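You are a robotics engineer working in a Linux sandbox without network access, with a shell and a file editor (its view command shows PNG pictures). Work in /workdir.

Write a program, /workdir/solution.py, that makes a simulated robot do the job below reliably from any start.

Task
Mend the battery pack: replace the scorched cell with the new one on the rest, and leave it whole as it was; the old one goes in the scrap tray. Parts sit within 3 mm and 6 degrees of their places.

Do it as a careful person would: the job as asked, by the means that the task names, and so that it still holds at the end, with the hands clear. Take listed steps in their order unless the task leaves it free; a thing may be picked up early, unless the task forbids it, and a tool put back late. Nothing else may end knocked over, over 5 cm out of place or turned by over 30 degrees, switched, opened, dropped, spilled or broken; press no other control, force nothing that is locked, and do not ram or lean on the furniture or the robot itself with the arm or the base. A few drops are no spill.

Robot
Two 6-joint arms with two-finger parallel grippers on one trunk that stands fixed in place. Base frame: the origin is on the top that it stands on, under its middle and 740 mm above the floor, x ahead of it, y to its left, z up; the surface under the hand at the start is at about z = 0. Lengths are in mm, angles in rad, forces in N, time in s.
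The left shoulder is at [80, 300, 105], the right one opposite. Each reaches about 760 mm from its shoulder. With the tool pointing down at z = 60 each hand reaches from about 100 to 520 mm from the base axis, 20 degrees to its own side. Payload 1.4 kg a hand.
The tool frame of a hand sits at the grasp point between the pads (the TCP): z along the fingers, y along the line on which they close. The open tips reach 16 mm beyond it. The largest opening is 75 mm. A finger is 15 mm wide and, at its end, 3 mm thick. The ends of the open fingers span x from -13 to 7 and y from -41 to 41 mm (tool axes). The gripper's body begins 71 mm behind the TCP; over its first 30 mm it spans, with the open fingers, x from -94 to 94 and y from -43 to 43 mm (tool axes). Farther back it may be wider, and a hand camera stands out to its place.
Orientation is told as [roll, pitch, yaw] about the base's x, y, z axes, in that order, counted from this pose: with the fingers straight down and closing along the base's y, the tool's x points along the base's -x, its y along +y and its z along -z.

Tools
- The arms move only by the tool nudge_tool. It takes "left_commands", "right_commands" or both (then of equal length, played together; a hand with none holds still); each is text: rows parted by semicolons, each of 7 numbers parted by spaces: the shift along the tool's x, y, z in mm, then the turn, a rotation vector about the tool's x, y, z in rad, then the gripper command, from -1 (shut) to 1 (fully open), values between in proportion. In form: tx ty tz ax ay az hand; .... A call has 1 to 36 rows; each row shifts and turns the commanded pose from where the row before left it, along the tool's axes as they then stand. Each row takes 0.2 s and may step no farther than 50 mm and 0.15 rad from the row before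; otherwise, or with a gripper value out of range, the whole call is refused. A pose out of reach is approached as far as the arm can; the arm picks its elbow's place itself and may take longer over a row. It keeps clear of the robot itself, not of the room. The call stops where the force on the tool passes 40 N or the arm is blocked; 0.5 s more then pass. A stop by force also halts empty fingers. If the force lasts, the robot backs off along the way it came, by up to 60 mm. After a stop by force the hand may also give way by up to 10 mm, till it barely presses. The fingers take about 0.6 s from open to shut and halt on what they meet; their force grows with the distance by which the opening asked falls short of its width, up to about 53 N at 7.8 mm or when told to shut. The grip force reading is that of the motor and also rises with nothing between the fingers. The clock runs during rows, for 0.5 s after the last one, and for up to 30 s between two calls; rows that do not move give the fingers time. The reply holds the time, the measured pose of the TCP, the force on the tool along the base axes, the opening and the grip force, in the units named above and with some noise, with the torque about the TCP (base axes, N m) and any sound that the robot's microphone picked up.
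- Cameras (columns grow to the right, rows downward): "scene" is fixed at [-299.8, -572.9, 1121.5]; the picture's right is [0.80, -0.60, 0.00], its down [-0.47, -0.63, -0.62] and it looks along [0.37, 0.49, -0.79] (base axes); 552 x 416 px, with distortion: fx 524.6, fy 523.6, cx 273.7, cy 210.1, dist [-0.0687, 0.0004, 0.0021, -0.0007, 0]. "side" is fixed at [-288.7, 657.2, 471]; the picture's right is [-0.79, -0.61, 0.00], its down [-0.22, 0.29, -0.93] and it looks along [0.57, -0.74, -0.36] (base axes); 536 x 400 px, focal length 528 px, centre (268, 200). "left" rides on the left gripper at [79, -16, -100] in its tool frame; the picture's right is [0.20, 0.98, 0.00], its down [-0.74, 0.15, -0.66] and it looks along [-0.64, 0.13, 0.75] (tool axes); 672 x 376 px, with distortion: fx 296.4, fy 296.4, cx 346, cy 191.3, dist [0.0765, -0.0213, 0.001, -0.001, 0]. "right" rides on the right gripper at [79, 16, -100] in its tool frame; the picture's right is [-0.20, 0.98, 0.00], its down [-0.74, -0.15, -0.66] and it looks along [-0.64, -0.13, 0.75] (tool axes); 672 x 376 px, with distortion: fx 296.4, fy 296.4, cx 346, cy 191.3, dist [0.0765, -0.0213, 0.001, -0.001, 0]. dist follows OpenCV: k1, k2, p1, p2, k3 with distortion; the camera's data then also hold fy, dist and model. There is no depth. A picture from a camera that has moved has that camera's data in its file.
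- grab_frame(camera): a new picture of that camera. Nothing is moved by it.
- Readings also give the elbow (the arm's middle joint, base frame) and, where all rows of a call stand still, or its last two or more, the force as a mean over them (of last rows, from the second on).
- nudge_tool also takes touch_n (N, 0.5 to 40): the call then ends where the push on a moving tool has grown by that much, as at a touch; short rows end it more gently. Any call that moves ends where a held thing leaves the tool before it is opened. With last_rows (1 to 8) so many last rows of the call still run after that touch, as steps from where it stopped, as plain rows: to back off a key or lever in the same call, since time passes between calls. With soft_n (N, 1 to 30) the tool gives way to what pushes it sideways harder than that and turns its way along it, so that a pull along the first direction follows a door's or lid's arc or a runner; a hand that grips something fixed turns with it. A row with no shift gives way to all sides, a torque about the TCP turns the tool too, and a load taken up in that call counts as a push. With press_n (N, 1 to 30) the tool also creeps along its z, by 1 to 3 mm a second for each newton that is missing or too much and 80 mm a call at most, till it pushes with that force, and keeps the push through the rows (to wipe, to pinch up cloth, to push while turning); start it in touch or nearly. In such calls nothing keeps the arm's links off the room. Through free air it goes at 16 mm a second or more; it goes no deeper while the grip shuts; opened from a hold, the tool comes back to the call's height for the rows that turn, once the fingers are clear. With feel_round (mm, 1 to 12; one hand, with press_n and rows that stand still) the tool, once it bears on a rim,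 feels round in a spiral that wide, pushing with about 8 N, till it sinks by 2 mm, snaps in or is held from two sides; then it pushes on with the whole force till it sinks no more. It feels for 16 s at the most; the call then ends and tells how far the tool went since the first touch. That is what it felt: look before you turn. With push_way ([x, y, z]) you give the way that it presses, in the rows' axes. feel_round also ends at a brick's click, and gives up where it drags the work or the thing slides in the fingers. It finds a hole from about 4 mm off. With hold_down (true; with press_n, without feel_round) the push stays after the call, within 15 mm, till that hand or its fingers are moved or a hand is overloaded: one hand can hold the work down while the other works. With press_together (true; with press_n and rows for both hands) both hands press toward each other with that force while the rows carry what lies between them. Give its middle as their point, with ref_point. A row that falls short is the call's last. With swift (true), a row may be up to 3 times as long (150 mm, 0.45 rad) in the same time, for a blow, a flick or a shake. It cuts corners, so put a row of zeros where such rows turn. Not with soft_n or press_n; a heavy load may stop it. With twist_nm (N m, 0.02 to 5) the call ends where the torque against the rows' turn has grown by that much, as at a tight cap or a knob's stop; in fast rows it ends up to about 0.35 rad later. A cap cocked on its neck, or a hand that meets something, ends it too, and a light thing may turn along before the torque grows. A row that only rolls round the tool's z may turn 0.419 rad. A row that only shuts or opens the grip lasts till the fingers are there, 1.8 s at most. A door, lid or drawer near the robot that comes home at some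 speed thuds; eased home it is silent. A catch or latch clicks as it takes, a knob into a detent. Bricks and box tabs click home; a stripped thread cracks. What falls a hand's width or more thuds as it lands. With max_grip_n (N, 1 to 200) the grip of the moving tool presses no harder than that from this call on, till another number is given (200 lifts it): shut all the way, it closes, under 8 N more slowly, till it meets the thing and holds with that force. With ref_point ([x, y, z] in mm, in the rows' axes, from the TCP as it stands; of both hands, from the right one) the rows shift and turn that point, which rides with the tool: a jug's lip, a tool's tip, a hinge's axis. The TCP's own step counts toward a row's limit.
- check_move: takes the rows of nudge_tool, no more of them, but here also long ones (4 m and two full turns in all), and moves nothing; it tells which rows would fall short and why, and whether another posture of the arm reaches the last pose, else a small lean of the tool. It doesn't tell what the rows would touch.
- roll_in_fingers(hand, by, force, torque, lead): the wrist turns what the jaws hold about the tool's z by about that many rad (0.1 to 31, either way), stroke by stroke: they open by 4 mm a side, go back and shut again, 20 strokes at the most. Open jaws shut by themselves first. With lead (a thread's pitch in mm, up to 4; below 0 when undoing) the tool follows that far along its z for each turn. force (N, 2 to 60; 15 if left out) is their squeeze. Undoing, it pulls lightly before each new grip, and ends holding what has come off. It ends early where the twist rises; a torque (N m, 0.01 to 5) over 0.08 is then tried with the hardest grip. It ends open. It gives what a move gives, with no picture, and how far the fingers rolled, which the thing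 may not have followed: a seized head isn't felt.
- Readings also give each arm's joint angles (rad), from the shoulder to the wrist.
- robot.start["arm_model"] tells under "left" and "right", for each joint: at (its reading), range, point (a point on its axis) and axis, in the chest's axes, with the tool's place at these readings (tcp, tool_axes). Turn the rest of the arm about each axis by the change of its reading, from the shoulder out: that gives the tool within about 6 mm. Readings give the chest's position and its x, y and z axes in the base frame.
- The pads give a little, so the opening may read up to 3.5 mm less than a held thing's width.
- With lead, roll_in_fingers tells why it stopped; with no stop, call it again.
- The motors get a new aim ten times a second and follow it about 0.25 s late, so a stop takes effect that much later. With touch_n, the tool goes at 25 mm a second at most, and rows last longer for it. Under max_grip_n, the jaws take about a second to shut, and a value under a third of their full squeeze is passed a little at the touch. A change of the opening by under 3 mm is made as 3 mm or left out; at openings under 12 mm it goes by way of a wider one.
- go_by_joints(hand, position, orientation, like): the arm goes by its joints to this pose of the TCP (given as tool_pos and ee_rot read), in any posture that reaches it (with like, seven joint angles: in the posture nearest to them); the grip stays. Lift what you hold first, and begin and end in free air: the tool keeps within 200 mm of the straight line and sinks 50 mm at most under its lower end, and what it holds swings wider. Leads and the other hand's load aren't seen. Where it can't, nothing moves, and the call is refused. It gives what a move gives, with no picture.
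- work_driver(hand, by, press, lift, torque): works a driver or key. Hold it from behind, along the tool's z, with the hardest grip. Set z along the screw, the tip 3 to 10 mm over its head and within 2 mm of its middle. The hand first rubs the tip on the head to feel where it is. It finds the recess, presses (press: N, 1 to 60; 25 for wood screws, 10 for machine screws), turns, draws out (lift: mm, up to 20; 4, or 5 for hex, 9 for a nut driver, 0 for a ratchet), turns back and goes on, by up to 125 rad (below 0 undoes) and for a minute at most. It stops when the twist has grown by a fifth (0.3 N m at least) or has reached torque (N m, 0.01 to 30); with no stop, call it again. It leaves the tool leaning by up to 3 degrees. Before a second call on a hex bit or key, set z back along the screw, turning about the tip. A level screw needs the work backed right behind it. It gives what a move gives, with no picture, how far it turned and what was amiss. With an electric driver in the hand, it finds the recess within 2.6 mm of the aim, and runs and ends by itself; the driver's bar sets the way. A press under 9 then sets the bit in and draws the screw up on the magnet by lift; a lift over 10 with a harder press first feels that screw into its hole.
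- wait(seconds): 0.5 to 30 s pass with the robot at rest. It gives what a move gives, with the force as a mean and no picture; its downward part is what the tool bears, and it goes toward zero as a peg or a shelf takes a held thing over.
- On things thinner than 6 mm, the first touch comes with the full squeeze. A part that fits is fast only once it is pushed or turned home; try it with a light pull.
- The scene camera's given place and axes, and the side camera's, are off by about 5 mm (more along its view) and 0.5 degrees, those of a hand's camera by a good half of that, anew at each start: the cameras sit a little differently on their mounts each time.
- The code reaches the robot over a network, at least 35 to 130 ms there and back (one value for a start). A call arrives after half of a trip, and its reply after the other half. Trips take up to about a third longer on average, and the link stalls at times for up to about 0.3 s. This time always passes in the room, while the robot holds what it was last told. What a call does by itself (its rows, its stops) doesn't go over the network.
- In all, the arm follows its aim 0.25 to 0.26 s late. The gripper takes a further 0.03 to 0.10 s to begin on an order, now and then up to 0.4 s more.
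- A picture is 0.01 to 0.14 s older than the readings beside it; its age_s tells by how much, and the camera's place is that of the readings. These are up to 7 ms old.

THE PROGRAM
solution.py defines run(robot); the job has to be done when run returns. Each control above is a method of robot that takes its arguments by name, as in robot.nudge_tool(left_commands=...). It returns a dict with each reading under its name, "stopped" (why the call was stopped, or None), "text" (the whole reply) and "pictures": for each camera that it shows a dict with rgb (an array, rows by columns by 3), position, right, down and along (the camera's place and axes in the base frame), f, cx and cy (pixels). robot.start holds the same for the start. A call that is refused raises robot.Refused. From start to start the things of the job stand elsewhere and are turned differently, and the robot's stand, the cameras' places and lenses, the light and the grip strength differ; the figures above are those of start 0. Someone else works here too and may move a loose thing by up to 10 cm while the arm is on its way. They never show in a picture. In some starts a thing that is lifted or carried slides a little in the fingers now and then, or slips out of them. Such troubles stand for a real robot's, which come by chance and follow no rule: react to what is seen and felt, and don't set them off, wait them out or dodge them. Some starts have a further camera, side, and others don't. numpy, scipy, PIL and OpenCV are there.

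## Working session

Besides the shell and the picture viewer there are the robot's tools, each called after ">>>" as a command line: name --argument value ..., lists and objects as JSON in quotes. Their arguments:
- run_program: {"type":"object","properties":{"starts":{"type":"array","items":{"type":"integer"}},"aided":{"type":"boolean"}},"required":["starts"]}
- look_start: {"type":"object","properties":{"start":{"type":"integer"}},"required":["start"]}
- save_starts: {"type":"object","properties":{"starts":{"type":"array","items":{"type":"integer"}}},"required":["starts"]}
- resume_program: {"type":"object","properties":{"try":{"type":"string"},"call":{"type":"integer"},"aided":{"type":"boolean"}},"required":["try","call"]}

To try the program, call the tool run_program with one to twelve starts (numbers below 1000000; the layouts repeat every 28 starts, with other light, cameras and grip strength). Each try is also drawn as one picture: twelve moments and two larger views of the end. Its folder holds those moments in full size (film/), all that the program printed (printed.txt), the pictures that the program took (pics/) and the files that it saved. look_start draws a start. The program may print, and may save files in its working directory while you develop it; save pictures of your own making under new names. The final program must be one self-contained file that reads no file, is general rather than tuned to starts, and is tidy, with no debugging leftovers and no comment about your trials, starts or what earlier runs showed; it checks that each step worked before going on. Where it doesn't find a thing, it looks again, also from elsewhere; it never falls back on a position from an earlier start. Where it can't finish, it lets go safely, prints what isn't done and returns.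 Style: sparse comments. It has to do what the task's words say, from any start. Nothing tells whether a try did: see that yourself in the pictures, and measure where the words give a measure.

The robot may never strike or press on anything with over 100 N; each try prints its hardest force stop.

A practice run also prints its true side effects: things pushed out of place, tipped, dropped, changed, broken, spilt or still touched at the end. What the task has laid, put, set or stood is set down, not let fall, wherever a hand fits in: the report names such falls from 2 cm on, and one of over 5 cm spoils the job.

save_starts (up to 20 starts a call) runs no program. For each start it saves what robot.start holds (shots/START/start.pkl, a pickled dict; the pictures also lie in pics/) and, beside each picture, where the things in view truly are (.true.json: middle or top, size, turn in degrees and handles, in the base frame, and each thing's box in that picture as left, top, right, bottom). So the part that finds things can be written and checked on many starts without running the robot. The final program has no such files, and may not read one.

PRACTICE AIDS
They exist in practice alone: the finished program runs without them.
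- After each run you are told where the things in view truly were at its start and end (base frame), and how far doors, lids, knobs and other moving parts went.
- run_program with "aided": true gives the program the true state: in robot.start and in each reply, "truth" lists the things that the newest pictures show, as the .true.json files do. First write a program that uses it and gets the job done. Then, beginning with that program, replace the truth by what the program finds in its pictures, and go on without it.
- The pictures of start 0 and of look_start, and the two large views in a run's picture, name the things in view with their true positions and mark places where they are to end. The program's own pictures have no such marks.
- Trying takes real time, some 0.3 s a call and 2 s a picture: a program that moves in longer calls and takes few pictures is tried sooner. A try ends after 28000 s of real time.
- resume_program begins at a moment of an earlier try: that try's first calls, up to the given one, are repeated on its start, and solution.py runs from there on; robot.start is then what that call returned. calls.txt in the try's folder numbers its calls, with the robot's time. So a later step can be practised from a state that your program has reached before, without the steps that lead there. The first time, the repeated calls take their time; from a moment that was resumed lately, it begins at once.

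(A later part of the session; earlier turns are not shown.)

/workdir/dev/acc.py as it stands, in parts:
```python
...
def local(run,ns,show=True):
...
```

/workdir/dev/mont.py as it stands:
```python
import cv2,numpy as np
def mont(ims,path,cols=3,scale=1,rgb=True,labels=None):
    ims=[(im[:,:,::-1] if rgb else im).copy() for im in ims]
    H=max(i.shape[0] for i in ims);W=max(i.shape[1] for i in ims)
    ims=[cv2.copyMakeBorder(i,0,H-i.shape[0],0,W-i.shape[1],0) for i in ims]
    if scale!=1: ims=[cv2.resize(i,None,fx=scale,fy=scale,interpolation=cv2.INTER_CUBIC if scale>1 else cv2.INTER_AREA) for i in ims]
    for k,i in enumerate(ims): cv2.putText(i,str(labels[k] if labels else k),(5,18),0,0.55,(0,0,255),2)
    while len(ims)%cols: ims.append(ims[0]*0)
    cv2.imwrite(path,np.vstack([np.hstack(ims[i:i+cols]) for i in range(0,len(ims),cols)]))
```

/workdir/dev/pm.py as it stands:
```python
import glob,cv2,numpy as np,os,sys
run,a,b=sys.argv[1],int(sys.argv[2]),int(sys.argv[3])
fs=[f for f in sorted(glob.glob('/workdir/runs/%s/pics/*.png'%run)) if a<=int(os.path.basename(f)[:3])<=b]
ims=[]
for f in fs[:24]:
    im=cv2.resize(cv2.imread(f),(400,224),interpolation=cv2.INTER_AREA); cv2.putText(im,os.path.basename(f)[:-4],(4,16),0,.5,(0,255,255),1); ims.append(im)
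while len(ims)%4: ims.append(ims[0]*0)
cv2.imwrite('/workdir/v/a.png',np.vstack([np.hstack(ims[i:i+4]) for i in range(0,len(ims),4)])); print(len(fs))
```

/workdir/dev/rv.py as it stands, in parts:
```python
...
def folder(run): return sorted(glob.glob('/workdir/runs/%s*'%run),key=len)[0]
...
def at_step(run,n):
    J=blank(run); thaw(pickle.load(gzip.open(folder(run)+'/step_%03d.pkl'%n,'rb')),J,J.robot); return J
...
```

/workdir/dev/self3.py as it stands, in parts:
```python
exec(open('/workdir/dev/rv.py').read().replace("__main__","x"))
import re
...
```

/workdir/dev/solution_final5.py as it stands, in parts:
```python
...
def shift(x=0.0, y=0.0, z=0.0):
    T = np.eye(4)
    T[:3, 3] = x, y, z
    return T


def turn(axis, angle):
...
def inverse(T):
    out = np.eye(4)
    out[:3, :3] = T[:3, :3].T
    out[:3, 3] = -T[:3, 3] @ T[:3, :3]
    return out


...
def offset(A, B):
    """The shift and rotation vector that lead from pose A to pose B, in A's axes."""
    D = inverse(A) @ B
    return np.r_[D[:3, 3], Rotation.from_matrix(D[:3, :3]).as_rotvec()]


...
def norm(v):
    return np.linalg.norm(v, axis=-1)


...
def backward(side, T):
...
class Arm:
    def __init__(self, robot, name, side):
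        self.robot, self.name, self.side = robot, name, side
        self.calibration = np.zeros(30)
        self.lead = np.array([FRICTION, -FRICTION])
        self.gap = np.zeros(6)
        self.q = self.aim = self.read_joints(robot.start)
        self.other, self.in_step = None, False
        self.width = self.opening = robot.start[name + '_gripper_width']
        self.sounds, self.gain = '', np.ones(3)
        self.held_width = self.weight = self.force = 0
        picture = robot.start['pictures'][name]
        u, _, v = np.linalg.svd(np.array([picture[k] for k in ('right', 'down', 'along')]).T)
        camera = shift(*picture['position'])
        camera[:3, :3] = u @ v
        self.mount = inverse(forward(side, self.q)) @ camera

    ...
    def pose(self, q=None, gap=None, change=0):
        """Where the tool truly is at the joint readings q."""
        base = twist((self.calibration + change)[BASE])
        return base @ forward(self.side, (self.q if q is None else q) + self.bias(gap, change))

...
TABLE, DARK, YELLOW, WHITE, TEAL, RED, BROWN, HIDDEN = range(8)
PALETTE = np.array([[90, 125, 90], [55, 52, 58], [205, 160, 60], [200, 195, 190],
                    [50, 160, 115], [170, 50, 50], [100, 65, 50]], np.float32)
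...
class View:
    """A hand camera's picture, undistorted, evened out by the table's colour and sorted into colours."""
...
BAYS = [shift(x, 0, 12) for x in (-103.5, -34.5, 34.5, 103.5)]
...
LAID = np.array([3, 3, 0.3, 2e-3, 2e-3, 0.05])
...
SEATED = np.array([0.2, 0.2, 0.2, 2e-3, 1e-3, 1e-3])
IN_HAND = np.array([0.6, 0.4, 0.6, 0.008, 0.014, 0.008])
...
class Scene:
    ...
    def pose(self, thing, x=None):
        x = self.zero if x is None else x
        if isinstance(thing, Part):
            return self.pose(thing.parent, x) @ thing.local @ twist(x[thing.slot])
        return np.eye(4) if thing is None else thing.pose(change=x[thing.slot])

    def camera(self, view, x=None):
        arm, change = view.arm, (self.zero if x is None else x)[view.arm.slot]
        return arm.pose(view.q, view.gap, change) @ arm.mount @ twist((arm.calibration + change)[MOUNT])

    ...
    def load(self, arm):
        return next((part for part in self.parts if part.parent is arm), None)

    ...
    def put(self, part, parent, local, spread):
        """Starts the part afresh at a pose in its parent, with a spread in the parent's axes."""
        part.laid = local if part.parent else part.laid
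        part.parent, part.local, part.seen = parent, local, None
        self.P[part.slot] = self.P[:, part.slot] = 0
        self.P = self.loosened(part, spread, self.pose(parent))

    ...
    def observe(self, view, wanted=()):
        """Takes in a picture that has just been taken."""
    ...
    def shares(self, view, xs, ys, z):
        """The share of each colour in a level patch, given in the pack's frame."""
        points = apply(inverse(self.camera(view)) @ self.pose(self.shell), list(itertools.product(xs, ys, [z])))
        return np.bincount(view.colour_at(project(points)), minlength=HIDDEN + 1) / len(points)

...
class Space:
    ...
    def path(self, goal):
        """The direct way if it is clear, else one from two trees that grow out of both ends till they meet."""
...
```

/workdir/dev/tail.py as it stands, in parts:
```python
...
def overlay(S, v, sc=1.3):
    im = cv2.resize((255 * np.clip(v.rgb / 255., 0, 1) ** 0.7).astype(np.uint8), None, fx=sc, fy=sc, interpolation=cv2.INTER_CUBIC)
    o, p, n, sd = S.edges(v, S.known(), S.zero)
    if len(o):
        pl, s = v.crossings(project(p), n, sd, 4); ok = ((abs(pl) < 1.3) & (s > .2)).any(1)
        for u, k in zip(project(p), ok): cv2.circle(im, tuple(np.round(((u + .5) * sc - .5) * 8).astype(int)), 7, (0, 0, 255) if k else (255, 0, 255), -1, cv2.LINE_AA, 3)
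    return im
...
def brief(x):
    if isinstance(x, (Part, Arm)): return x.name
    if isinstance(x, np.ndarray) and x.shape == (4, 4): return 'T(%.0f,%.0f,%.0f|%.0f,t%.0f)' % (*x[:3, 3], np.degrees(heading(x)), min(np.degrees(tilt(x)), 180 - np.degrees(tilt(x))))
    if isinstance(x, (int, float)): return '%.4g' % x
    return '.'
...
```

```bash
cd /workdir && cat src/e_scene.py
```

```text
# ---------------------------------------------------------------- keeping track of things

ON_TABLE = np.array([60, 60, 0.2, 1e-3, 1e-3, 0.5])
LAID = np.array([3, 3, 0.3, 2e-3, 2e-3, 0.05])
ASKEW = np.array([60, 60, 10, 0.15, 0.15, 0.5])
SEATED = np.array([0.2, 0.2, 0.2, 2e-3, 1e-3, 1e-3])
IN_HAND = np.array([0.6, 0.4, 0.6, 0.008, 0.014, 0.008])
SLID = np.array([3, 1, 6, 0.03, 0.12, 0.05])
ROLLING = np.array([1, 1, 20, 60, 60, 1])
SWELLING = 0.4
FINGER_EDGES = np.array([[(7, 2.45, 11), (7.1, 6.15, -11.3)], [(7.05, 5.8, -11.3), (6.8, 20.2, -45)],
                         [(-35.3, 0, -25), (-13.9, 0, 5)]])
GAINS = np.diag([0, 0.9, 1.5, 1.2, 1.5, 1.5, 1.5, 0]) - 0.5
GAINS[HIDDEN], GAINS[:, TABLE], GAINS[TABLE], GAINS[:, HIDDEN] = 0.3, -1, 0, 0
GAINS[DARK, WHITE], GAINS[RED, BROWN] = 0, 0.6
CELL_SIZE, MAP_CORNER = 5, np.array([-150, -750])
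MAP = np.moveaxis(np.mgrid[:220, :300, :1], 0, -1)[:, :, 0] * CELL_SIZE + [*MAP_CORNER, 0]


def on_map(layer, points):
    index = np.clip(np.round((points[..., :2] - MAP_CORNER) / CELL_SIZE).astype(int), 0, np.array(layer.shape) - 1)
    return layer[index[..., 0], index[..., 1]]


def distance_to(region):
    return ndimage.distance_transform_edt(~region) * CELL_SIZE if region.any() else np.full(region.shape, 1e3)


def paint(canvas, points, colour):
    """Fills the outline of points, given in the camera's axes, in a picture of half the size."""
    if (points[:, 2] > 10).any():
        cv2.fillConvexPoly(canvas, cv2.convexHull(np.int32(project(points) * 4)), int(colour), shift=3)


class Scene:
    """One Kalman filter over the poses of all parts and the calibrations of both arms."""

    def __init__(self, arms):
        self.arms = arms
        rests = [turn(X, a * np.pi / 2) for a in (0, 1, 2)] + [turn(Y, np.pi / 2)]
        self.shell = Part('pack', SHELL, (YELLOW, WHITE, TEAL), depth=1.5, handle=LID_SEAT, weight=2.5)
        self.plug = Part('connector', PLUG)
        self.contents = Part('cells not yet told apart', CONTENTS)
        self.lid = Part('lid', LID, (WHITE, DARK), depth=1.5)
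        self.clips = [Part('clip', CLIP, (YELLOW,), rests, depth=7) for _ in range(2)]
        self.cells = [Part('cell', cell_solids(TEAL)) for _ in range(3)]
        self.old = Part('scorched cell', cell_solids(BROWN, HIDDEN), (BROWN,), play=ROLLING, weight=0.45)
        self.new = Part('new cell', cell_solids(TEAL), (TEAL,), play=ROLLING, weight=0.45)
        self.tray = Part('scrap tray', TRAY, (RED,), blur=3)
        self.parts = [self.shell, self.plug, self.contents, self.tray, *self.cells, self.old, self.new, self.lid,
                      *self.clips]
        size = 0
        for thing in arms + self.parts:
            thing.slot = slice(size, size + (30 if thing in arms else 6))
            size = thing.slot.stop
        self.zero = np.zeros(size)
        self.P = np.diag(np.r_[CALIBRATION_SPREAD, CALIBRATION_SPREAD, self.zero[60:]] ** 2)
        self.postures = {arm: arm.q for arm in arms}
        for part, seat in zip([self.lid] + self.clips, [LID_SEAT] + CLIP_SEATS):
            part.parent, part.local, part.seat = self.shell, seat, seat
            self.P[part.slot, part.slot] = np.diag((SEATED * (3 if part in self.clips else 1)) ** 2)
        self.bare, self.ever_bare, self.bulky = (np.zeros(MAP.shape[:2], bool) for _ in range(3))
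        self.from_tall = distance_to(self.bulky)
        self.plug_votes, self.tight, self.target, self.failed = 0, False, None, []

    def pose(self, thing, x=None):
        x = self.zero if x is None else x
        if isinstance(thing, Part):
            return self.pose(thing.parent, x) @ thing.local @ twist(x[thing.slot])
        return np.eye(4) if thing is None else thing.pose(change=x[thing.slot])

    def camera(self, view, x=None):
        arm, change = view.arm, (self.zero if x is None else x)[view.arm.slot]
        return arm.pose(view.q, view.gap, change) @ arm.mount @ twist((arm.calibration + change)[MOUNT])

    def known(self):
        return [part for part in self.parts if part.local is not None
                and not (isinstance(part.parent, Part) and part.parent.local is None)]

    def load(self, arm):
        return next((part for part in self.parts if part.parent is arm), None)

    def root(self, part):
        return part.parent if isinstance(part.parent, Part) else part

    def carrier(self, part):
        return self.root(part).parent

    def shake(self, part, size):
        """Allows for the part having slid on the table by about `size` mm."""
        self.P = self.loosened(part, size * np.array([1, 1, 0, 0, 0, 0.01]), np.eye(4))

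    def family(self, root):
        return [root] + [part for part in self.parts if part.parent is root]

    @contextlib.contextmanager
    def supposing(self, part, parent, local):
        before, part.parent, part.local = (part.parent, part.local), parent, local
        yield
        part.parent, part.local = before

    def loosened(self, part, spread, axes):
        """The covariance with the part's pose less sure by `spread`, given in those axes."""
        turned = np.kron(np.eye(2), self.pose(part)[:3, :3].T @ axes[:3, :3]) * spread
        P = self.P.copy()
        P[part.slot, part.slot] += turned @ turned.T
        return P

    def put(self, part, parent, local, spread):
        """Starts the part afresh at a pose in its parent, with a spread in the parent's axes."""
        part.laid = local if part.parent else part.laid
        part.parent, part.local, part.seen = parent, local, None
        self.P[part.slot] = self.P[:, part.slot] = 0
        self.P = self.loosened(part, spread, self.pose(parent))

    def drop(self, part):
        part.dropped = True
        self.put(part, None, part.flat(self.pose(part)), ASKEW)

    def commit(self, x, P):
        for arm in self.arms:
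            arm.calibration = arm.calibration + x[arm.slot]
        for part in self.known():
            part.local = part.local @ twist(x[part.slot])
        self.P = (P + P.T) / 2

    def age(self, arm, q):
        """Lets the posture-bound joint errors fade with the way that the arm has gone."""
        kept = 0.97 * np.exp(-norm(q - self.postures[arm]) / 0.6)
        self.postures[arm] = q
        rows = np.arange(len(self.zero))[arm.slot][DRIFT]
        arm.calibration[DRIFT] *= kept
        self.P[rows] *= kept
        self.P[:, rows] *= kept
        self.P[rows, rows] += (1 - kept ** 2) * CALIBRATION_SPREAD[DRIFT] ** 2

    def edges(self, view, parts, x):
        """Points on the parts' edges that should show as a change of colour: owner, place, normal, colours."""
        to_camera = inverse(self.camera(view, x))
        solids = [(part, solid, T, inverse(T)) for part in self.known() for T in [to_camera @ self.pose(part, x)]
                  for solid in part.solids]
        colours = np.array([TABLE] + [solid.colour for _, solid, _, _ in solids])
        rows = []
        for i, (part, solid, T, back) in enumerate(solids):
            if part in parts:
                points, ways = solid.edges(back[:3, 3])
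                rows.append(np.c_[apply(T, points), ways @ T[:3, :3].T, np.full(len(points), i + 1)])
        rows = np.vstack(rows)
        rows = rows[(rows[:, 2] > 15) & (view.colour_at(project(rows[:, :3])) != HIDDEN)
                    & (apply(inverse(to_camera), rows[:, :3])[:, 2] > 4)]
        normals = (project(rows[:, :3] + 0.1 * rows[:, 3:6]) - project(rows[:, :3]))[:, ::-1] * [1, -1]
        rows = np.c_[rows, normals / (norm(normals)[:, None] + 1e-12)]

        def beside(distance):
            ways = rays(project(rows[:, :3]) + np.reshape([-distance, distance], (2, 1, 1)) * rows[:, 7:])
            ways = ways.reshape(-1, 3).T
            depths = [solid.depths(back[:3, 3], back[:3, :3] @ ways) for _, solid, _, back in solids]
            return np.argmin([np.full(ways.shape[1], 1e9)] + depths, 0).reshape(2, -1).T

        met = beside(0.15)
        keep = (met == rows[:, 6:7]).any(1) & (colours[met[:, 0]] != colours[met[:, 1]])
        rows, sides = rows[keep], colours[met[keep]]
        keep = ((colours[beside(2.0)] == sides) & (sides != HIDDEN)).all(1)
        owners = np.array([solids[int(i) - 1][0] for i in rows[keep, 6]], object)
        return owners, rows[keep, :3], rows[keep, 7:], sides[keep]

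    def sensitivity(self, view, owners, points, normals, x):
        """How each edge point moves along its normal, in pixels, with the filter's state."""
        camera = self.camera(view, x)
        slope = np.c_[normals, -np.sum(normals * points[:, :2], 1) / points[:, 2]] * FOCUS / points[:, 2:]
        places = np.c_[apply(camera, points), np.ones(len(points))]
        levers = ((slope @ camera[:3, :3].T)[:, :, None] * places[:, None]).reshape(-1, 12)

        def motions(pose, slot):
            back = inverse(pose(x))
            return np.array([(pose(x + step) @ back - np.eye(4))[:3].ravel() / 1e-6
                             for step in np.eye(len(x))[slot] * 1e-6]).T

        J = np.zeros((len(points), len(x)))
        J[:, view.arm.slot] = -levers @ motions(lambda y: self.camera(view, y), view.arm.slot)
        for thing in self.arms + self.parts:
            moved = [part for part in self.parts if thing in (part, part.parent, self.carrier(part))] + [thing]
            rows = np.array([owner in moved for owner in owners])
            if rows.any():
                J[rows, thing.slot] += levers[rows] @ motions(lambda y: self.pose(thing, y), thing.slot)
        return J

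    def fit(self, view, edges, P, x=None, widest=14.0):
        """Fits the state to the picture's edges. Gives state, information and each part's share of found edges."""
        x = self.zero if x is None else x
        for remaining in range(5, -1, -1):
            owners, points, normals, sides = edges(x)
            if len(owners) < 10:
                return x, 0 * P, {}
            J = self.sensitivity(view, owners, points, normals, x)
            blur = np.array([getattr(owner, 'blur', 1.0) for owner in owners])
            spread = np.minimum(1.3 * np.sqrt(abs(np.sum(J @ P * J, 1))), widest)
            places, scores = view.crossings(project(points), normals, sides, int(2.5 * (spread + blur).max()))
            # The border between two colours may show a little to one side, alike all along.
            pairs = np.sort(sides) @ [8, 1]
            signs = (pairs[:, None] == np.unique(pairs)) * np.sign(np.diff(sides))
            step, moved = self.zero, 0 * blur
            for narrowing in np.geomspace(1, 0.25, 7):
                scale = np.maximum(spread * narrowing, 0.7 * blur)[:, None]
                shares = scores * np.exp(-0.5 * ((places - moved[:, None]) / scale) ** 2)
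                shares /= (shares.sum(1, keepdims=True) + 0.1) * (2 * scale) ** 2
                weights, pulls = shares.sum(1), np.sum(shares * places, 1)
                shared = signs / (weights @ abs(signs) + SWELLING ** -2)
                K = J.T - (J.T * weights) @ signs @ shared.T
                H = K * weights @ J
                step = np.linalg.solve(np.eye(len(x)) + P @ H, P @ (K @ pulls + H @ x)) - x
                moved = J @ step + shared @ ((pulls - weights * (J @ step)) @ signs)
            x = x + step
            if remaining == 0 or (spread.max() < 2.8 and abs(moved / blur).max() < 1.5):
                break
            widest = max(2.5, min(spread.max(), widest) / 2.5)
        found = ((abs(places - moved[:, None]) < 1.3 * blur[:, None]) & (scores > 0.2)).any(1)
        faint = np.isin(pairs - 8 * TABLE, (DARK, TEAL)) & view.in_shadow(project(points)) | (pairs == 8 * DARK + BROWN)
        quality = {}
        for owner in {None, *owners}:
            rows = ((owners == owner) | (owner is None)) & (found | ~faint)
            if rows.sum() >= 10:
                expected, met = (normals[r].T @ normals[r] + 1.5 * np.eye(2) for r in (rows, rows & found))
                quality[owner] = np.linalg.eigvals(np.linalg.solve(expected, met)).real.min()
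        return x, H, quality

    def accept(self, view, fitted, P):
        x, H, quality = fitted
        P = np.linalg.solve(np.eye(len(x)) + P @ H, P)
        # The linear model is off in proportion to the angles that are still unknown.
        self.commit(x, P + np.diag(P.diagonal()) * 2 * P.diagonal()[view.arm.slot][OFFSETS].max())
        for part in self.parts:
            if quality.get(part, 0) > 0.45:
                part.seen = view
                if part.parent is self.shell:
                    self.shell.seen = view

    def finger_edges(self, view, x):
        to_camera = inverse(self.camera(view, x)) @ view.arm.pose(view.q, view.gap, x[view.arm.slot])
        lines = FINGER_EDGES[:3 if view.width > 20 else 2] + [0, view.width / 2, 0]
        lines = apply(to_camera, np.vstack([lines, lines[:, ::-1] * [1, -1, 1]]))
        points = np.linspace(lines[:, 0], lines[:, 1], 12)[1:-1].reshape(-1, 3)
        normals = np.tile(np.diff(project(lines), axis=1)[:, 0, ::-1] * [1, -1], (10, 1))
        normals /= norm(normals)[:, None]
        behind = view.colour_at(project(points) + 14 * normals)
        keep = (behind == TABLE) | (behind == WHITE)
        return np.full(keep.sum(), view.arm), points[keep], normals[keep], np.c_[0 * behind + DARK, behind][keep]

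    def prepare(self, view):
        """Checks the camera's mount against the empty fingers, then blanks out both arms."""
        arm = view.arm
        if not self.load(arm):
            fitted = self.fit(view, lambda x: self.finger_edges(view, x), self.P)
            if fitted[2].get(None, 0) > 0.6:
                self.accept(view, fitted, self.P)
        balls = arm.other.spheres()[0]
        balls[:, :3] = apply(inverse(self.camera(view)), balls[:, :3])
        tips = [inverse(arm.mount @ twist(change))[:3, 3] for change in (arm.calibration[MOUNT], np.zeros(6))]
        view.hide(balls, project(tips[0]) - project(tips[1]))

    def guesses(self, view, root):
        """Poses on the table at which the thing covers a blob of its colours well, the best first."""
        camera = self.camera(view)
        to_camera, colours = inverse(camera), view.colours[::2, ::2].copy()
        colours[(colours == TABLE) & ndimage.binary_dilation((colours != TABLE) & (colours != HIDDEN))] = HIDDEN
        shapes = [(part, solid.colour, solid.hull if part is root else apply(part.local, solid.hull))
                  for part in self.family(root) for solid in part.solids]
        for part in set(self.known()) - set(self.family(root)):
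            for solid in part.solids:
                if solid.colour in root.marks:
                    paint(colours, apply(to_camera @ self.pose(part), solid.hull), HIDDEN)
        radius = norm(root.hull).max()

        def score(T, share=False):
            canvas = np.zeros_like(colours)
            for _, colour, hull in shapes:
                paint(canvas, apply(to_camera @ T, hull), colour)
            gains = GAINS[canvas[canvas > 0], colours[canvas > 0]]
            return gains.sum() / (len(gains) + 10 if share else 1)

        def climb(best, T):
            for size in (16, 16, 8, 8, 4, 2):
                for step in (shift(size), shift(y=size), turn(Z, 0.7 * size / radius)):
                    for move in (step, inverse(step)):
                        upright = shift(*T[:3, 3]) @ turn(Z, heading(T))
                        moved = upright @ move @ inverse(upright) @ T
                        best, T = max((best, T), (score(moved), moved), key=lambda option: option[0])
            return best, T

        blobs = []
        for colour in root.marks:
            _, _, stats, centres = cv2.connectedComponentsWithStats(np.uint8(colours == colour))
            for area, centre in zip(stats[1:, 4], centres[1:]):
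                way = camera[:3, :3] @ rays(2 * centre)
                area *= (2 * (camera[2, 3] - 15) / way[2] / FOCUS) ** 2
                if way[2] < -0.25 and 120 < area < 6 * radius ** 2:
                    blobs.append((area * GAINS[colour, colour], colour, way))
        turns = np.arange(-np.pi, np.pi, min(0.4, 12 / radius))
        if root.local is not None and radius > 50:
            turns = heading(root.local) + turns[abs(turns) < np.pi / 2]
        found, rests = [], [root.resting(rest) for rest in root.rests]
        rests += [raised(rest, height) for rest in rests for height in (12, 24) if root.dropped]
        for rest, (_, colour, way) in itertools.product(rests, sorted(blobs, key=lambda b: -b[0])[:5]):
            options = []
            for part in {part for part, shade, _ in shapes if shade == colour}:
                anchor = np.vstack([hull for p, shade, hull in shapes if p is part and shade == colour]).mean(0)
                for angle in turns:
                    T = turn(Z, angle) @ rest
                    point = apply(T, anchor)
                    T = shift(*(camera[:3, 3] + way * (point[2] - camera[2, 3]) / way[2] - point)) @ T
                    options.append((score(T), T))
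            found += [climb(*option) for option in sorted(options, key=lambda option: -option[0])[:2]]
        found = [T for _, T in sorted(found, key=lambda option: -option[0])[:4] if score(T, True) > 0.15]
        if root in self.clips:
            # A clip looks the same end for end, so its long axis is taken to have turned the shorter way.
            found = [T @ turn(Z, np.pi * (np.sum(root.laid[:3, :2] * T[:3, :2] * [0.1, 1]) < 0)) for T in found]
        return found

    def track(self, view, root, insist):
        """Follows a thing and what sits in it; if it has moved and is wanted, finds it anew."""
        def edges(x):
            return self.edges(view, self.family(root), x)

        def attempt(P, x=None):
            fitted = self.fit(view, edges, P, x)
            if fitted[2].get(None, 0) > 0.55:
                self.accept(view, fitted, P)
                return True

        def starts():
            lying = ASKEW if root.dropped else ON_TABLE * root.play
            if before is not None:
                yield before, SLID if root.parent else lying
            # Past a held part, one stretch of the pack looks much like another.
            if root.parent is None and not (root is self.shell and self.load(view.arm)):
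                root.local = before
                yield from ((T, lying) for T in self.guesses(view, root))

        before, sure = root.local, self.P.copy()
        if before is not None and attempt(sure) or not insist:
            return
        for start, spread in starts():
            self.put(root, root.parent, start, spread)
            x, H, quality = fitted = self.fit(view, edges, self.P, widest=9)
            if quality.get(None, 0) > 0.62:
                if before is not None:
                    change = x.copy()
                    change[root.slot] = offset(before, start @ twist(x[root.slot]))
                    x = np.linalg.solve(np.eye(len(x)) + sure @ H, sure @ H @ change)
                    root.local = before
                    if change @ H @ (change - x) < 50 and attempt(sure, x):
                        return
                root.local = start
                return self.accept(view, fitted, self.P)
        root.local, self.P = before, sure

    def observe(self, view, wanted=()):
        """Takes in a picture that has just been taken."""
        self.age(view.arm, view.q)
        self.prepare(view)
        if self.load(view.arm):
            self.P = self.loosened(self.load(view.arm), IN_HAND / 4, view.arm.pose())
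        for part in sorted(self.parts, key=lambda part: part.parent is not view.arm):
            if not isinstance(part.parent, Part) and (part in wanted or part.local is not None):
                self.track(view, part, part in wanted or part.parent is view.arm)
        if self.shell.seen is view and self.plug.local is None:
            self.seek_plug(view)

    def shares(self, view, xs, ys, z):
        """The share of each colour in a level patch, given in the pack's frame."""
        points = apply(inverse(self.camera(view)) @ self.pose(self.shell), list(itertools.product(xs, ys, [z])))
        return np.bincount(view.colour_at(project(points)), minlength=HIDDEN + 1) / len(points)

    def seek_plug(self, view):
        """The connector is on that side of the pack which shows its contacts rather than bare table."""
        sides = self.shares(view, range(-15, 16), (23, 26), 9) - self.shares(view, range(-15, 16), (-23, -26), 9)
        self.plug_votes += 2 * sides[YELLOW] - sides[TABLE]
        if abs(self.plug_votes) > 2:
            self.put(self.plug, self.shell, turn(Z, np.pi * (self.plug_votes < 0)), SEATED)

    def chart(self, view):
        """Notes where the view shows bare table, and where something large."""
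        camera = self.camera(view)
        points = apply(inverse(camera), MAP)
        steepness = camera[2, 3] / norm(points)
        colours = np.where((points[..., 2] > 30) & (steepness > 0.3), view.colour_at(project(points)), HIDDEN)
        patches, _ = ndimage.label(ndimage.binary_opening(colours == TABLE, np.ones((3, 3))))
        bare = (patches > 0) & (np.bincount(patches.ravel())[patches] > 300)
        taken = ndimage.binary_opening(~bare & (colours != HIDDEN), np.ones((2, 2)))
        self.bare = self.bare & ~(taken & (steepness > 0.65)) | bare
        self.ever_bare |= bare
        pale = taken & (colours != RED) & (colours != BROWN)
        self.bulky |= (distance_to(distance_to(~pale) > 45) < 65) & pale
        tall = self.bulky & ~self.ever_bare & (self.distances(self.known()) > 40)
        self.from_tall = distance_to(tall) - distance_to(~tall)

    def distances(self, parts):
        """The map of distances to those of the parts that are not carried."""
        covered = np.zeros(MAP.shape[:2], np.uint8)
        for part in parts:
            if not self.carrier(part):
                corners = (apply(self.pose(part), part.hull)[:, :2] - MAP_CORNER) / CELL_SIZE
                cv2.fillConvexPoly(covered, cv2.convexHull(np.int32(np.round(corners[:, ::-1]))), 1)
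        return distance_to(covered > 0)
```

```bash
cd /workdir && cat dev/rv.py; cat dev/n.sh; grep -n "STEP\|inspect" runs/056_start3027/notes.txt
```

```text
# helpers to look into a run
import sys,glob,pickle,os,time
sys.path.insert(0,'/workdir/dev')
for f in sorted(glob.glob('/workdir/src/[a-g]_*.py')): exec(compile(open(f).read(),f,'exec'))
exec(open('/workdir/dev/tail.py').read())
from mont import mont
np.set_printoptions(precision=2,suppress=True,linewidth=200)
def folder(run): return sorted(glob.glob('/workdir/runs/%s*'%run),key=len)[0]
def calls(run): return {n:(k,kw,out) for n,k,kw,out in pickle.load(open(folder(run)+'/calls.pkl','rb'))}
class Fake:
    class Refused(Exception): pass
    def __init__(s,st): s.start=st
def blank(run): R=Fake(pickle.load(open(folder(run)+'/start.pkl','rb'))); return Job(R)
def at_look(run,n):
    J=blank(run); st,name,pic,tr=pickle.load(gzip.open(folder(run)+'/look_%03d.pkl'%n,'rb')); thaw(st,J,J.robot); a=J.arms[name=='right']
    return J,J.scene,View(pic,a),tr
def at_step(run,n):
    J=blank(run); thaw(pickle.load(gzip.open(folder(run)+'/step_%03d.pkl'%n,'rb')),J,J.robot); return J
def ovs(run,ns,cols=2,sc=1): mont([cv2.imread(folder(run)+'/ov_%03d.jpg'%n)[...,::-1] for n in ns],'/workdir/v/a.png',cols,sc)
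if __name__=='__main__' and len(sys.argv)>2: ns=eval(sys.argv[2]); ovs(sys.argv[1],ns,2 if len(ns)<=6 else 3,1 if len(ns)<=6 else .7)
def extra(o): return [l[:330] for l in o['text'].split('\n') if not l.startswith(('left_','right_','chest','t:'))]
def replay(run):
    """aim (as the rows add up from the last known pose) and reading per call"""
    C=calls(run); J=blank(run)
    for n,(k,kw,o) in C.items():
        if k=='nudge_tool' or k=='go_by_joints': yield n,k,kw,o,J.arms[('right_commands' in kw) or kw.get('hand')=='right']
def truth_at(run,n,words=('cell','clip','batt','tray')):
    tr=pickle.load(gzip.open(folder(run)+'/look_%03d.pkl'%n,'rb'))[3] or []
    return [(t['name'],t['centre'],t.get('yaw'),t.get('tilt')) for t in tr if 'centre' in t and any(w in t['name'] for w in words)]
#!/bin/bash
# n.sh RUNFOLDER FROM TO
awk -v a=$2 -v b=$3 '$1>=a && $1<=b' /workdir/runs/$1/notes.txt | grep -v " descend\| find \| STEP\| hover" | sed 's/  */ /g; s/\[ /[/g; s/ [0-9.]*s $//' | cut -c1-${4:-150}
12: 22  67.3 STEP take off a clip
45: 48 154.7 STEP take off a clip
71: 76 212.3 STEP put the clip aside
79: 84 228.3 STEP take off a clip
95: 95 255.4 STEP take off a clip
121:121 302.7 STEP put the clip aside
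129:130 325.4 STEP take off the lid
140:138 346.5 STEP put the lid aside
148:145 357.3 STEP find the scorched cell
149:145 357.3 inspect
155:155 384.9 STEP take out the scorched cell
181:183 432.6 STEP lay the scorched cell in the tray
189:187 446.2 STEP take up the fallen scorched cell
211:207 491.9 STEP put in the new cell
259:250 581.4 STEP put on the lid
282:275 619.1 STEP put on a clip
313:300 655.2 STEP put on a clip
344:333 708.0 STEP put the pack back
361:348 742.5 STEP check the tray
366:350 746.0 STEP None
```

```bash
cd /workdir && sed -n 148,156p runs/056_start3027/notes.txt | cut -c1-200; cat > dev/fin.py <<'E'
# look at the pictures of a run of the final build: camera pose -> joints
exec(open('/workdir/dev/rv.py').read().replace("__main__","x"))
import json
def picture(run,n):
    f=glob.glob(folder(run)+'/pics/%03d_*.png'%n)[0]; d=json.load(open(f[:-3]+'json')); d['rgb']=cv2.imread(f)[...,::-1].copy(); return f[:-4].split('_')[-1],d
def numbers(run): return sorted({int(os.path.basename(f)[:3]) for f in glob.glob(folder(run)+'/pics/*.png')}-{0})
def pose_arm(a,d,width=0):
    u,_,v=np.linalg.svd(np.array([d[k] for k in('right','down','along')]).T); C=shift(*d['position']); C[:3,:3]=u@v
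    q=backward(a.side,C@inverse(a.mount)); a.gap=np.sign(q-a.q); a.q=q; a.width=width
E
cat > /tmp/t.py <<'E'
exec(open('/workdir/dev/fin.py').read())
J=at_step('056_start3027',145); S=J.scene
print(brief(S.pose(S.shell)), brief(S.pose(S.lid)), [brief(S.pose(c)) for c in S.clips], S.plug.local)
T=shift(271.5,-89,0)@turn(Z,np.radians(91))
if S.pose(S.shell)[:3,0]@T[:3,0]<0: T=T@turn(Z,np.pi)
S.put(S.shell,None,T,LAID*2); S.put(S.lid,None,shift(352,-224,9.5)@turn(Z,np.radians(91)),LAID*2)
S.put(S.contents,S.shell,shift(),SEATED); ims=[]
for n in [141,143,146,149,153,157,159,163,165]:
    name,d=picture('055_start3027',n); a=J.arms[name=='right']; pose_arm(a,d,48 if n<150 else 0)
    v=View(d,a); S.observe(v,[S.shell])
    facing = offset(S.pose(S.shell) @ BAYS[0], S.camera(v))[1:3]; y, z = 8.5 * facing / norm(facing)
    votes=np.array([[S.shares(v, bay[0, 3] + np.linspace(*span, 8), (y - 3, y, y + 3), 12 + z) for span in ((-20, 20), (27, 31), (-31, -27))] for bay in BAYS])
    print(n,S.shell.seen is v,brief(S.pose(S.shell)),'teal',votes[:,0,TEAL],'red+',votes[:,1,RED],'red-',votes[:,2,RED],'brown+',votes[:,1,BROWN],'brown-',votes[:,2,BROWN],'hid',votes[:,:,HIDDEN].max(1))
    if n in(141,143,157,163): ims+= [overlay(S,v,1), np.r_[PALETTE,[[0,0,0]]][v.colours].astype(np.uint8)]
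mont(ims,'/workdir/v/a.png',2,1)
E
python3 /tmp/t.py
```

```text
145 357.3 STEP find the scorched cell
145 357.3 inspect
145 357.3 find pack
147 361.5   look r pack OK [-1.2 -1.9 -0.8] [-0.2  0.4 -0.2] pack+conn+cell 0.80; scra 0.99; new  0.96; lid 0.77 0.2s 
150 369.5   look l pack OK [-0.8 -1.3  0.4] [-0.2  0.1  0. ] pack+conn+cell 0.65; scra 1.00; lid 0.90; clip 0.89 0.2s 
153 377.4   look r pack OK [ 1.8  0.6 -0.1] [ 0.1 -0.2  0.1] pack+conn+cell 0.64; scra 0.99; new  0.96; lid 0.79; clip 0.87 0.2s 
155 384.9   look r pack OK [0.4 0.7 1.1] [-0.  -0.1  0.1] pack+conn+cell 0.60; lid 1.00; clip 1.00 0.2s 
155 384.9 STEP take out the scorched cell
155 384.9 pull_out scorched cell scrap tray .
T(258,-93,0|89,t0) T(354,-209,10|89,t0) ['T(253,-329,13|89,t0)', 'T(234,289,13|90,t0)'] [[ 1.    0.   -0.    0.07]
 [-0.    1.    0.   -0.12]
 [ 0.   -0.    1.   -0.01]
 [ 0.    0.    0.    1.  ]]
141 True T(262,-94,-0|89,t0) teal [0.25 0.92 0.   0.  ] red+ [0. 1. 0. 0.] red- [0. 0. 0. 0.] brown+ [1. 0. 0. 0.] brown- [0.   0.   0.96 0.  ] hid [0. 0. 1. 1.]
143 True T(263,-94,-0|89,t0) teal [0.83 0.33 0.   0.88] red+ [0.   0.   0.92 0.96] red- [0. 0. 0. 0.] brown+ [0.96 0.   0.08 0.04] brown- [0.   0.   0.29 0.  ] hid [0.   1.   0.71 0.  ]
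146 True T(262,-93,0|89,t0) teal [0.71 1.   0.   0.88] red+ [0.67 0.96 0.   0.38] red- [0. 0. 0. 0.] brown+ [0.33 0.04 0.   0.62] brown- [0. 0. 1. 0.] hid [1. 0. 1. 1.]
149 True T(262,-93,0|89,t0) teal [0.79 1.   0.   0.83] red+ [0.67 0.83 0.   0.46] red- [0. 0. 0. 0.] brown+ [0.33 0.17 0.   0.5 ] brown- [0. 0. 1. 0.] hid [1. 0. 1. 1.]
153 True T(261,-93,0|89,t0) teal [0.46 0.46 0.   0.96] red+ [0.04 0.12 0.96 1.  ] red- [0. 0. 0. 0.] brown+ [0.96 0.71 0.04 0.  ] brown- [0.   0.   0.46 0.  ] hid [0. 0. 0. 0.]
157 True T(260,-93,1|89,t0) teal [1. 1. 0. 1.] red+ [0.25 0.54 0.58 0.08] red- [0. 0. 0. 0.] brown+ [0.75 0.46 0.42 0.83] brown- [0.   0.   0.96 0.  ] hid [0. 0. 0. 0.]
159 True T(261,-93,1|89,t0) teal [0.92 0.38 0.   0.92] red+ [0.   0.79 0.96 0.83] red- [0. 0. 0. 0.] brown+ [1.   0.21 0.04 0.17] brown- [0.   0.   0.88 0.  ] hid [0. 0. 0. 0.]
163 True T(261,-93,1|89,t0) teal [0.71 1.   0.   1.  ] red+ [0.67 0.83 0.83 0.33] red- [0. 0. 0. 0.] brown+ [0.33 0.17 0.17 0.67] brown- [0. 0. 1. 0.] hid [1. 0. 0. 0.]
165 True T(261,-93,1|89,t0) teal [0.79 1.   0.   1.  ] red+ [0.67 0.88 0.83 0.42] red- [0. 0. 0. 0.] brown+ [0.33 0.12 0.17 0.54] brown- [0. 0. 1. 0.] hid [1. 0. 0. 0.]
```

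View /workdir/v/a.png

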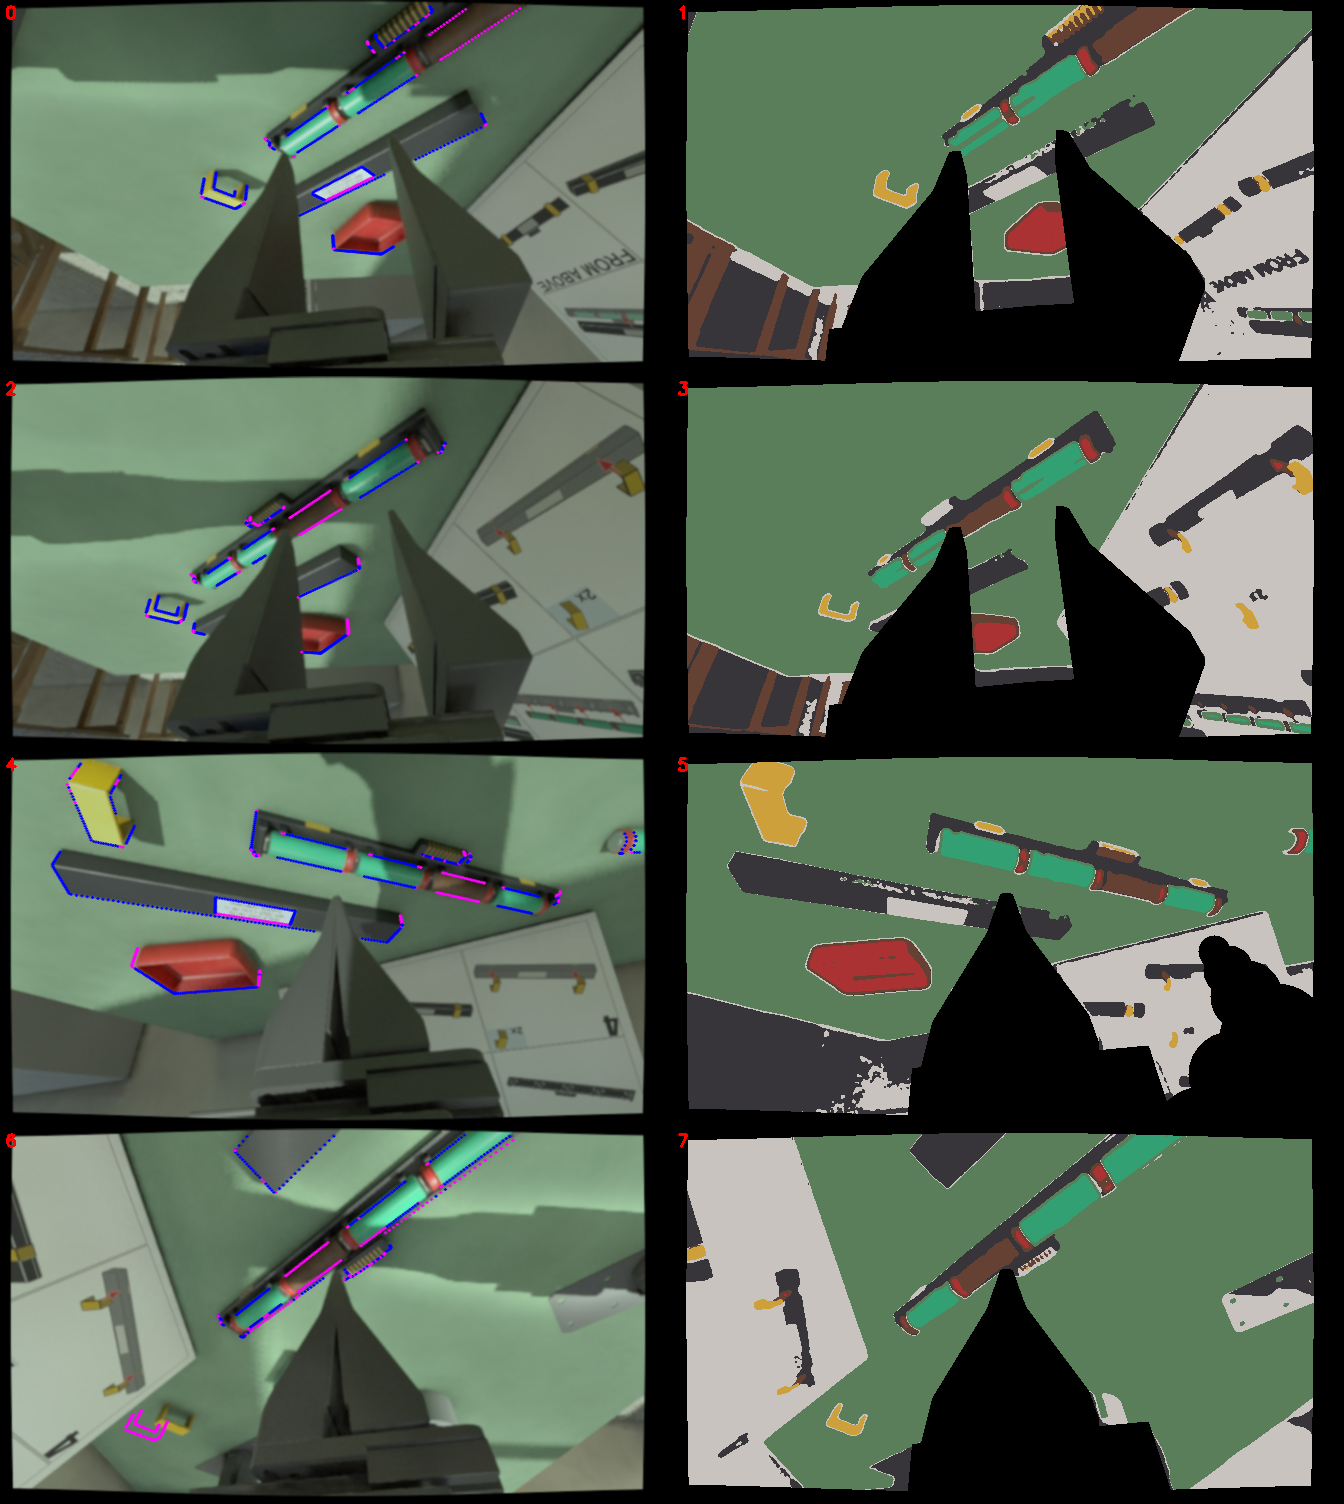

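```bash
cd /workdir && python3 dev/pm.py 055_start3033 28 158; sed -n '55,158p' runs/055_start3033/calls.txt | awk '{printf "%s:%s:%s ", $1,$2,substr($4,1,5)}'
```

```text
17
55:156.9:nudge 56:158.4:nudge 57:159.6:nudge 58:160.7:nudge 59:161.9:nudge 60:163.1:nudge 61:165.0:nudge 62:166.4:nudge 63:168.1:nudge 64:168.2:grab_ 65:172.4:nudge 66:176.9:nudge 67:176.9:grab_ 68:179.2:nudge 69:180.2:nudge 70:181.1:nudge 71:182.1:nudge 72:184.2:nudge 73:186.0:nudge 74:190.1:nudge 75:190.2:grab_ 76:192.3:nudge 77:193.3:nudge 78:194.3:nudge 79:195.2:nudge 80:197.6:nudge 81:199.3:nudge 82:203.0:nudge 83:203.0:grab_ 84:205.1:nudge 85:206.1:nudge 86:207.1:nudge 87:208.1:nudge 88:210.2:nudge 89:212.2:nudge 90:218.5:nudge 91:218.5:grab_ 92:220.6:nudge 93:221.5:nudge 94:222.5:nudge 95:223.4:nudge 96:225.6:nudge 97:227.4:nudge 98:230.7:nudge 99:230.8:grab_ 100:233.1:nudge 101:234.0:nudge 102:235.0:nudge 103:235.9:nudge 104:238.1:nudge 105:239.9:nudge 106:249.4:nudge 107:249.4:grab_ 108:251.6:nudge 109:252.6:nudge 110:253.5:nudge 111:254.5:nudge 112:256.6:nudge 113:258.6:nudge 114:263.1:nudge 115:263.1:grab_ 116:265.5:nudge 117:266.5:nudge 118:267.4:nudge 119:268.4:nudge 120:270.9:nudge 121:272.7:nudge 122:282.7:nudge 123:284.2:nudge 124:284.9:go_by 125:285.7:go_by 126:295.9:nudge 127:297.7:nudge 128:297.7:grab_ 129:299.8:nudge 130:300.7:nudge 131:301.7:nudge 132:302.7:nudge 133:304.8:nudge 134:306.8:nudge 135:313.0:nudge 136:313.7:go_by 137:314.5:go_by 138:319.3:nudge 139:320.1:go_by 140:320.8:go_by 141:325.9:nudge 142:326.6:go_by 143:327.4:go_by 144:331.6:nudge 145:332.4:go_by 146:333.1:go_by 147:334.9:nudge 148:336.4:nudge 149:338.0:nudge 150:339.5:nudge 151:341.1:nudge 152:342.3:nudge 153:343.0:go_by 154:343.8:go_by 155:345.5:nudge 156:347.1:nudge 157:347.9:nudge 158:348.6:go_by 
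```

View /workdir/v/a.png

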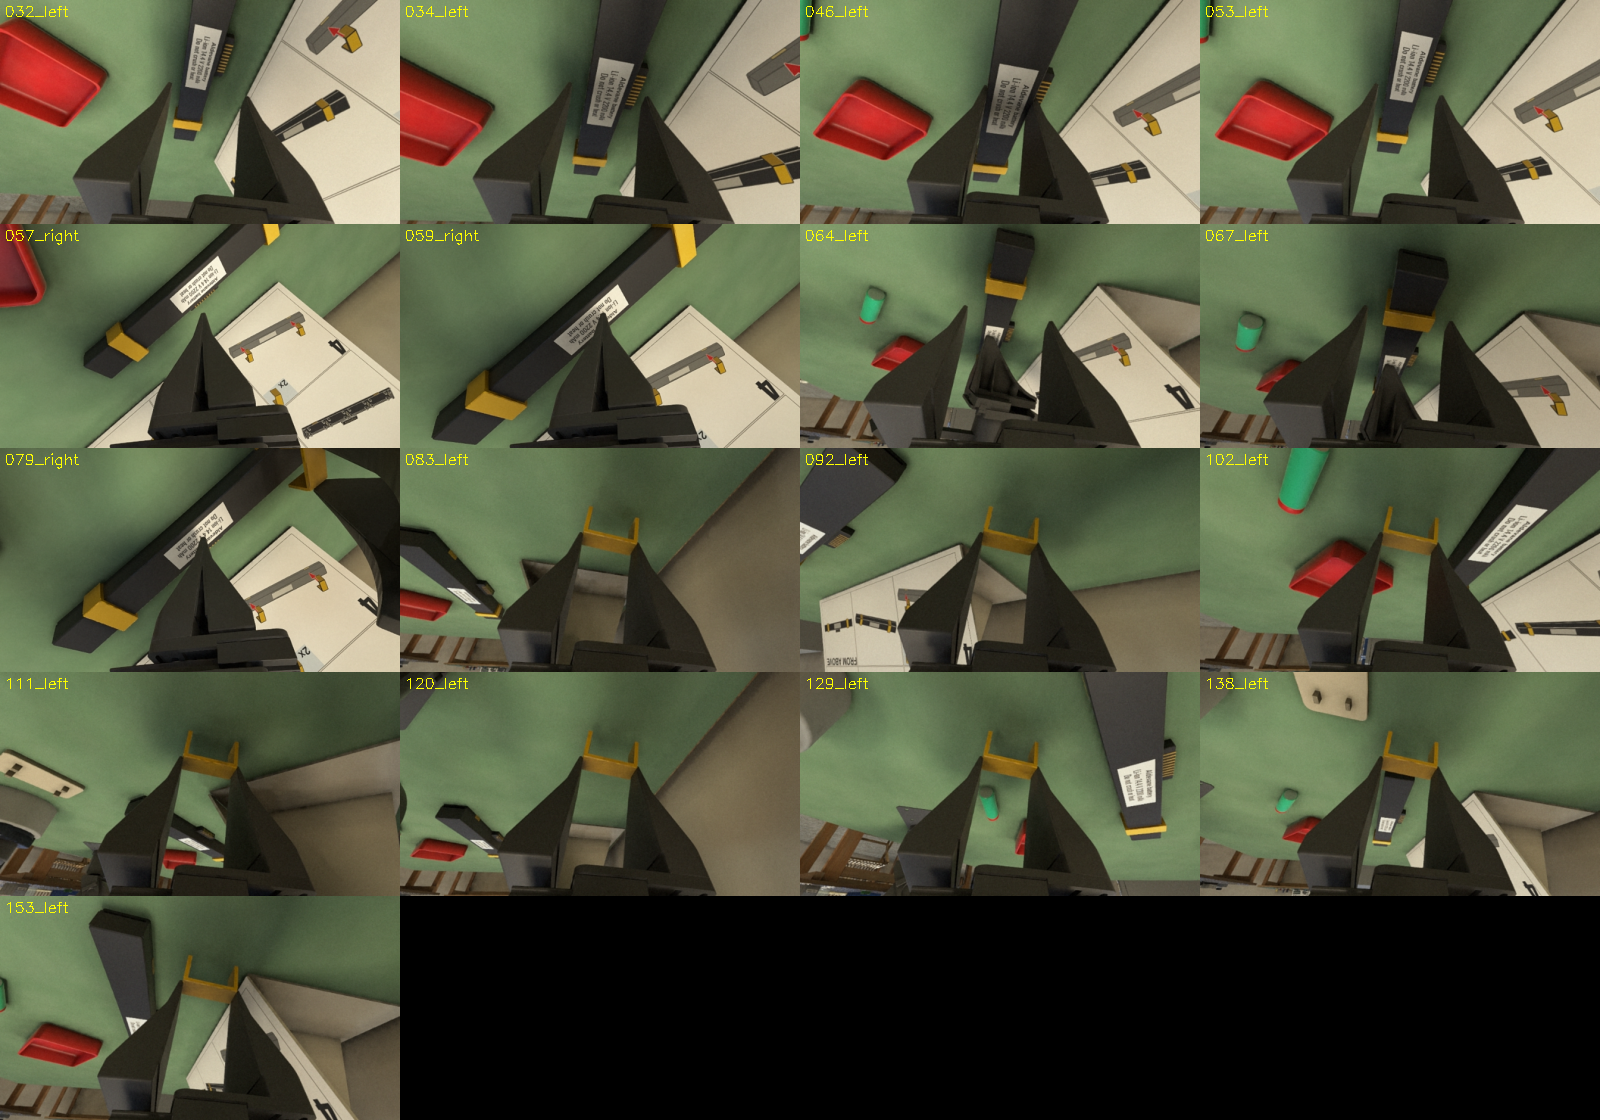

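```bash
cd /workdir && grep -n "STEP\|look l clip" runs/056_start3033/notes.txt | head -12; cat > /tmp/t.py <<'E'
exec(open('/workdir/dev/fin.py').read())
import re
n0=[int(l.split()[0]) for l in open('/workdir/runs/056_start3033/notes.txt') if 'STEP put the clip aside' in l][0]
ims=[]
for d0 in (0,6,12,18):
  J=at_step('056_start3033',n0); S=J.scene; a=J.arms[0]; c=S.load(a)
  if d0==0: print(c.local)
  base=c.local.copy(); S.put(c,a,c.local@shift(z=-d0),IN_HAND)
  for n in [83,92]:
    name,d=picture('055_start3033',n); pose_arm(a,d,a.width)
    v=View(d,a); S.observe(v,[c]); e=offset(base,c.local)
    print(d0,n,c.seen is v,e[:3],np.degrees(e[3:]))
  ims.append(overlay(S,v,2)[:500,400:1000])
mont(ims,'/workdir/v/a.png',2,1)
E
python3 /tmp/t.py
```

```text
12: 22  65.4 STEP take off a clip
54: 63 166.8 STEP put the clip aside
57: 66 175.8   look l clip MISS [-0.1 -0.1  0.1] [-0.1 -0.   0.1] conn+lid+clip 0.57; scra 0.97 0.2s cli(-15,3,1|-0)
61: 71 183.3   look l clip OK [-2.  -1.3 -0.6] [ 0.2  0.1 -0.3] conn+lid+clip 0.62; scra 0.97; clip 0.71 0.2s cli(-15,2,-0|-0)
62: 71 183.3 STEP take off a clip
87:101 232.9 STEP put the clip aside
95:109 250.4 STEP take off the lid
110:118 263.6 STEP take up the fallen lid
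124:130 295.9 STEP put the lid aside
132:137 308.8 STEP find the scorched cell
136:139 312.6 STEP take out the scorched cell
159:165 358.0 STEP lay the scorched cell in the tray
[[ 0.96  0.   -0.29 -1.33]
 [-0.   -1.   -0.01 -0.06]
 [-0.29  0.01 -0.96 10.58]
 [ 0.    0.    0.    1.  ]]
0 83 False [0. 0. 0.] [0. 0. 0.]
0 92 False [0. 0. 0.] [0. 0. 0.]
6 83 False [ 0.  0. -6.] [0. 0. 0.]
6 92 False [ 0.  0. -6.] [0. 0. 0.]
12 83 False [  0.   0. -12.] [0. 0. 0.]
12 92 False [  0.   0. -12.] [0. 0. 0.]
18 83 False [  0.   0. -18.] [0. 0. 0.]
18 92 False [  0.   0. -18.] [0. 0. 0.]
```

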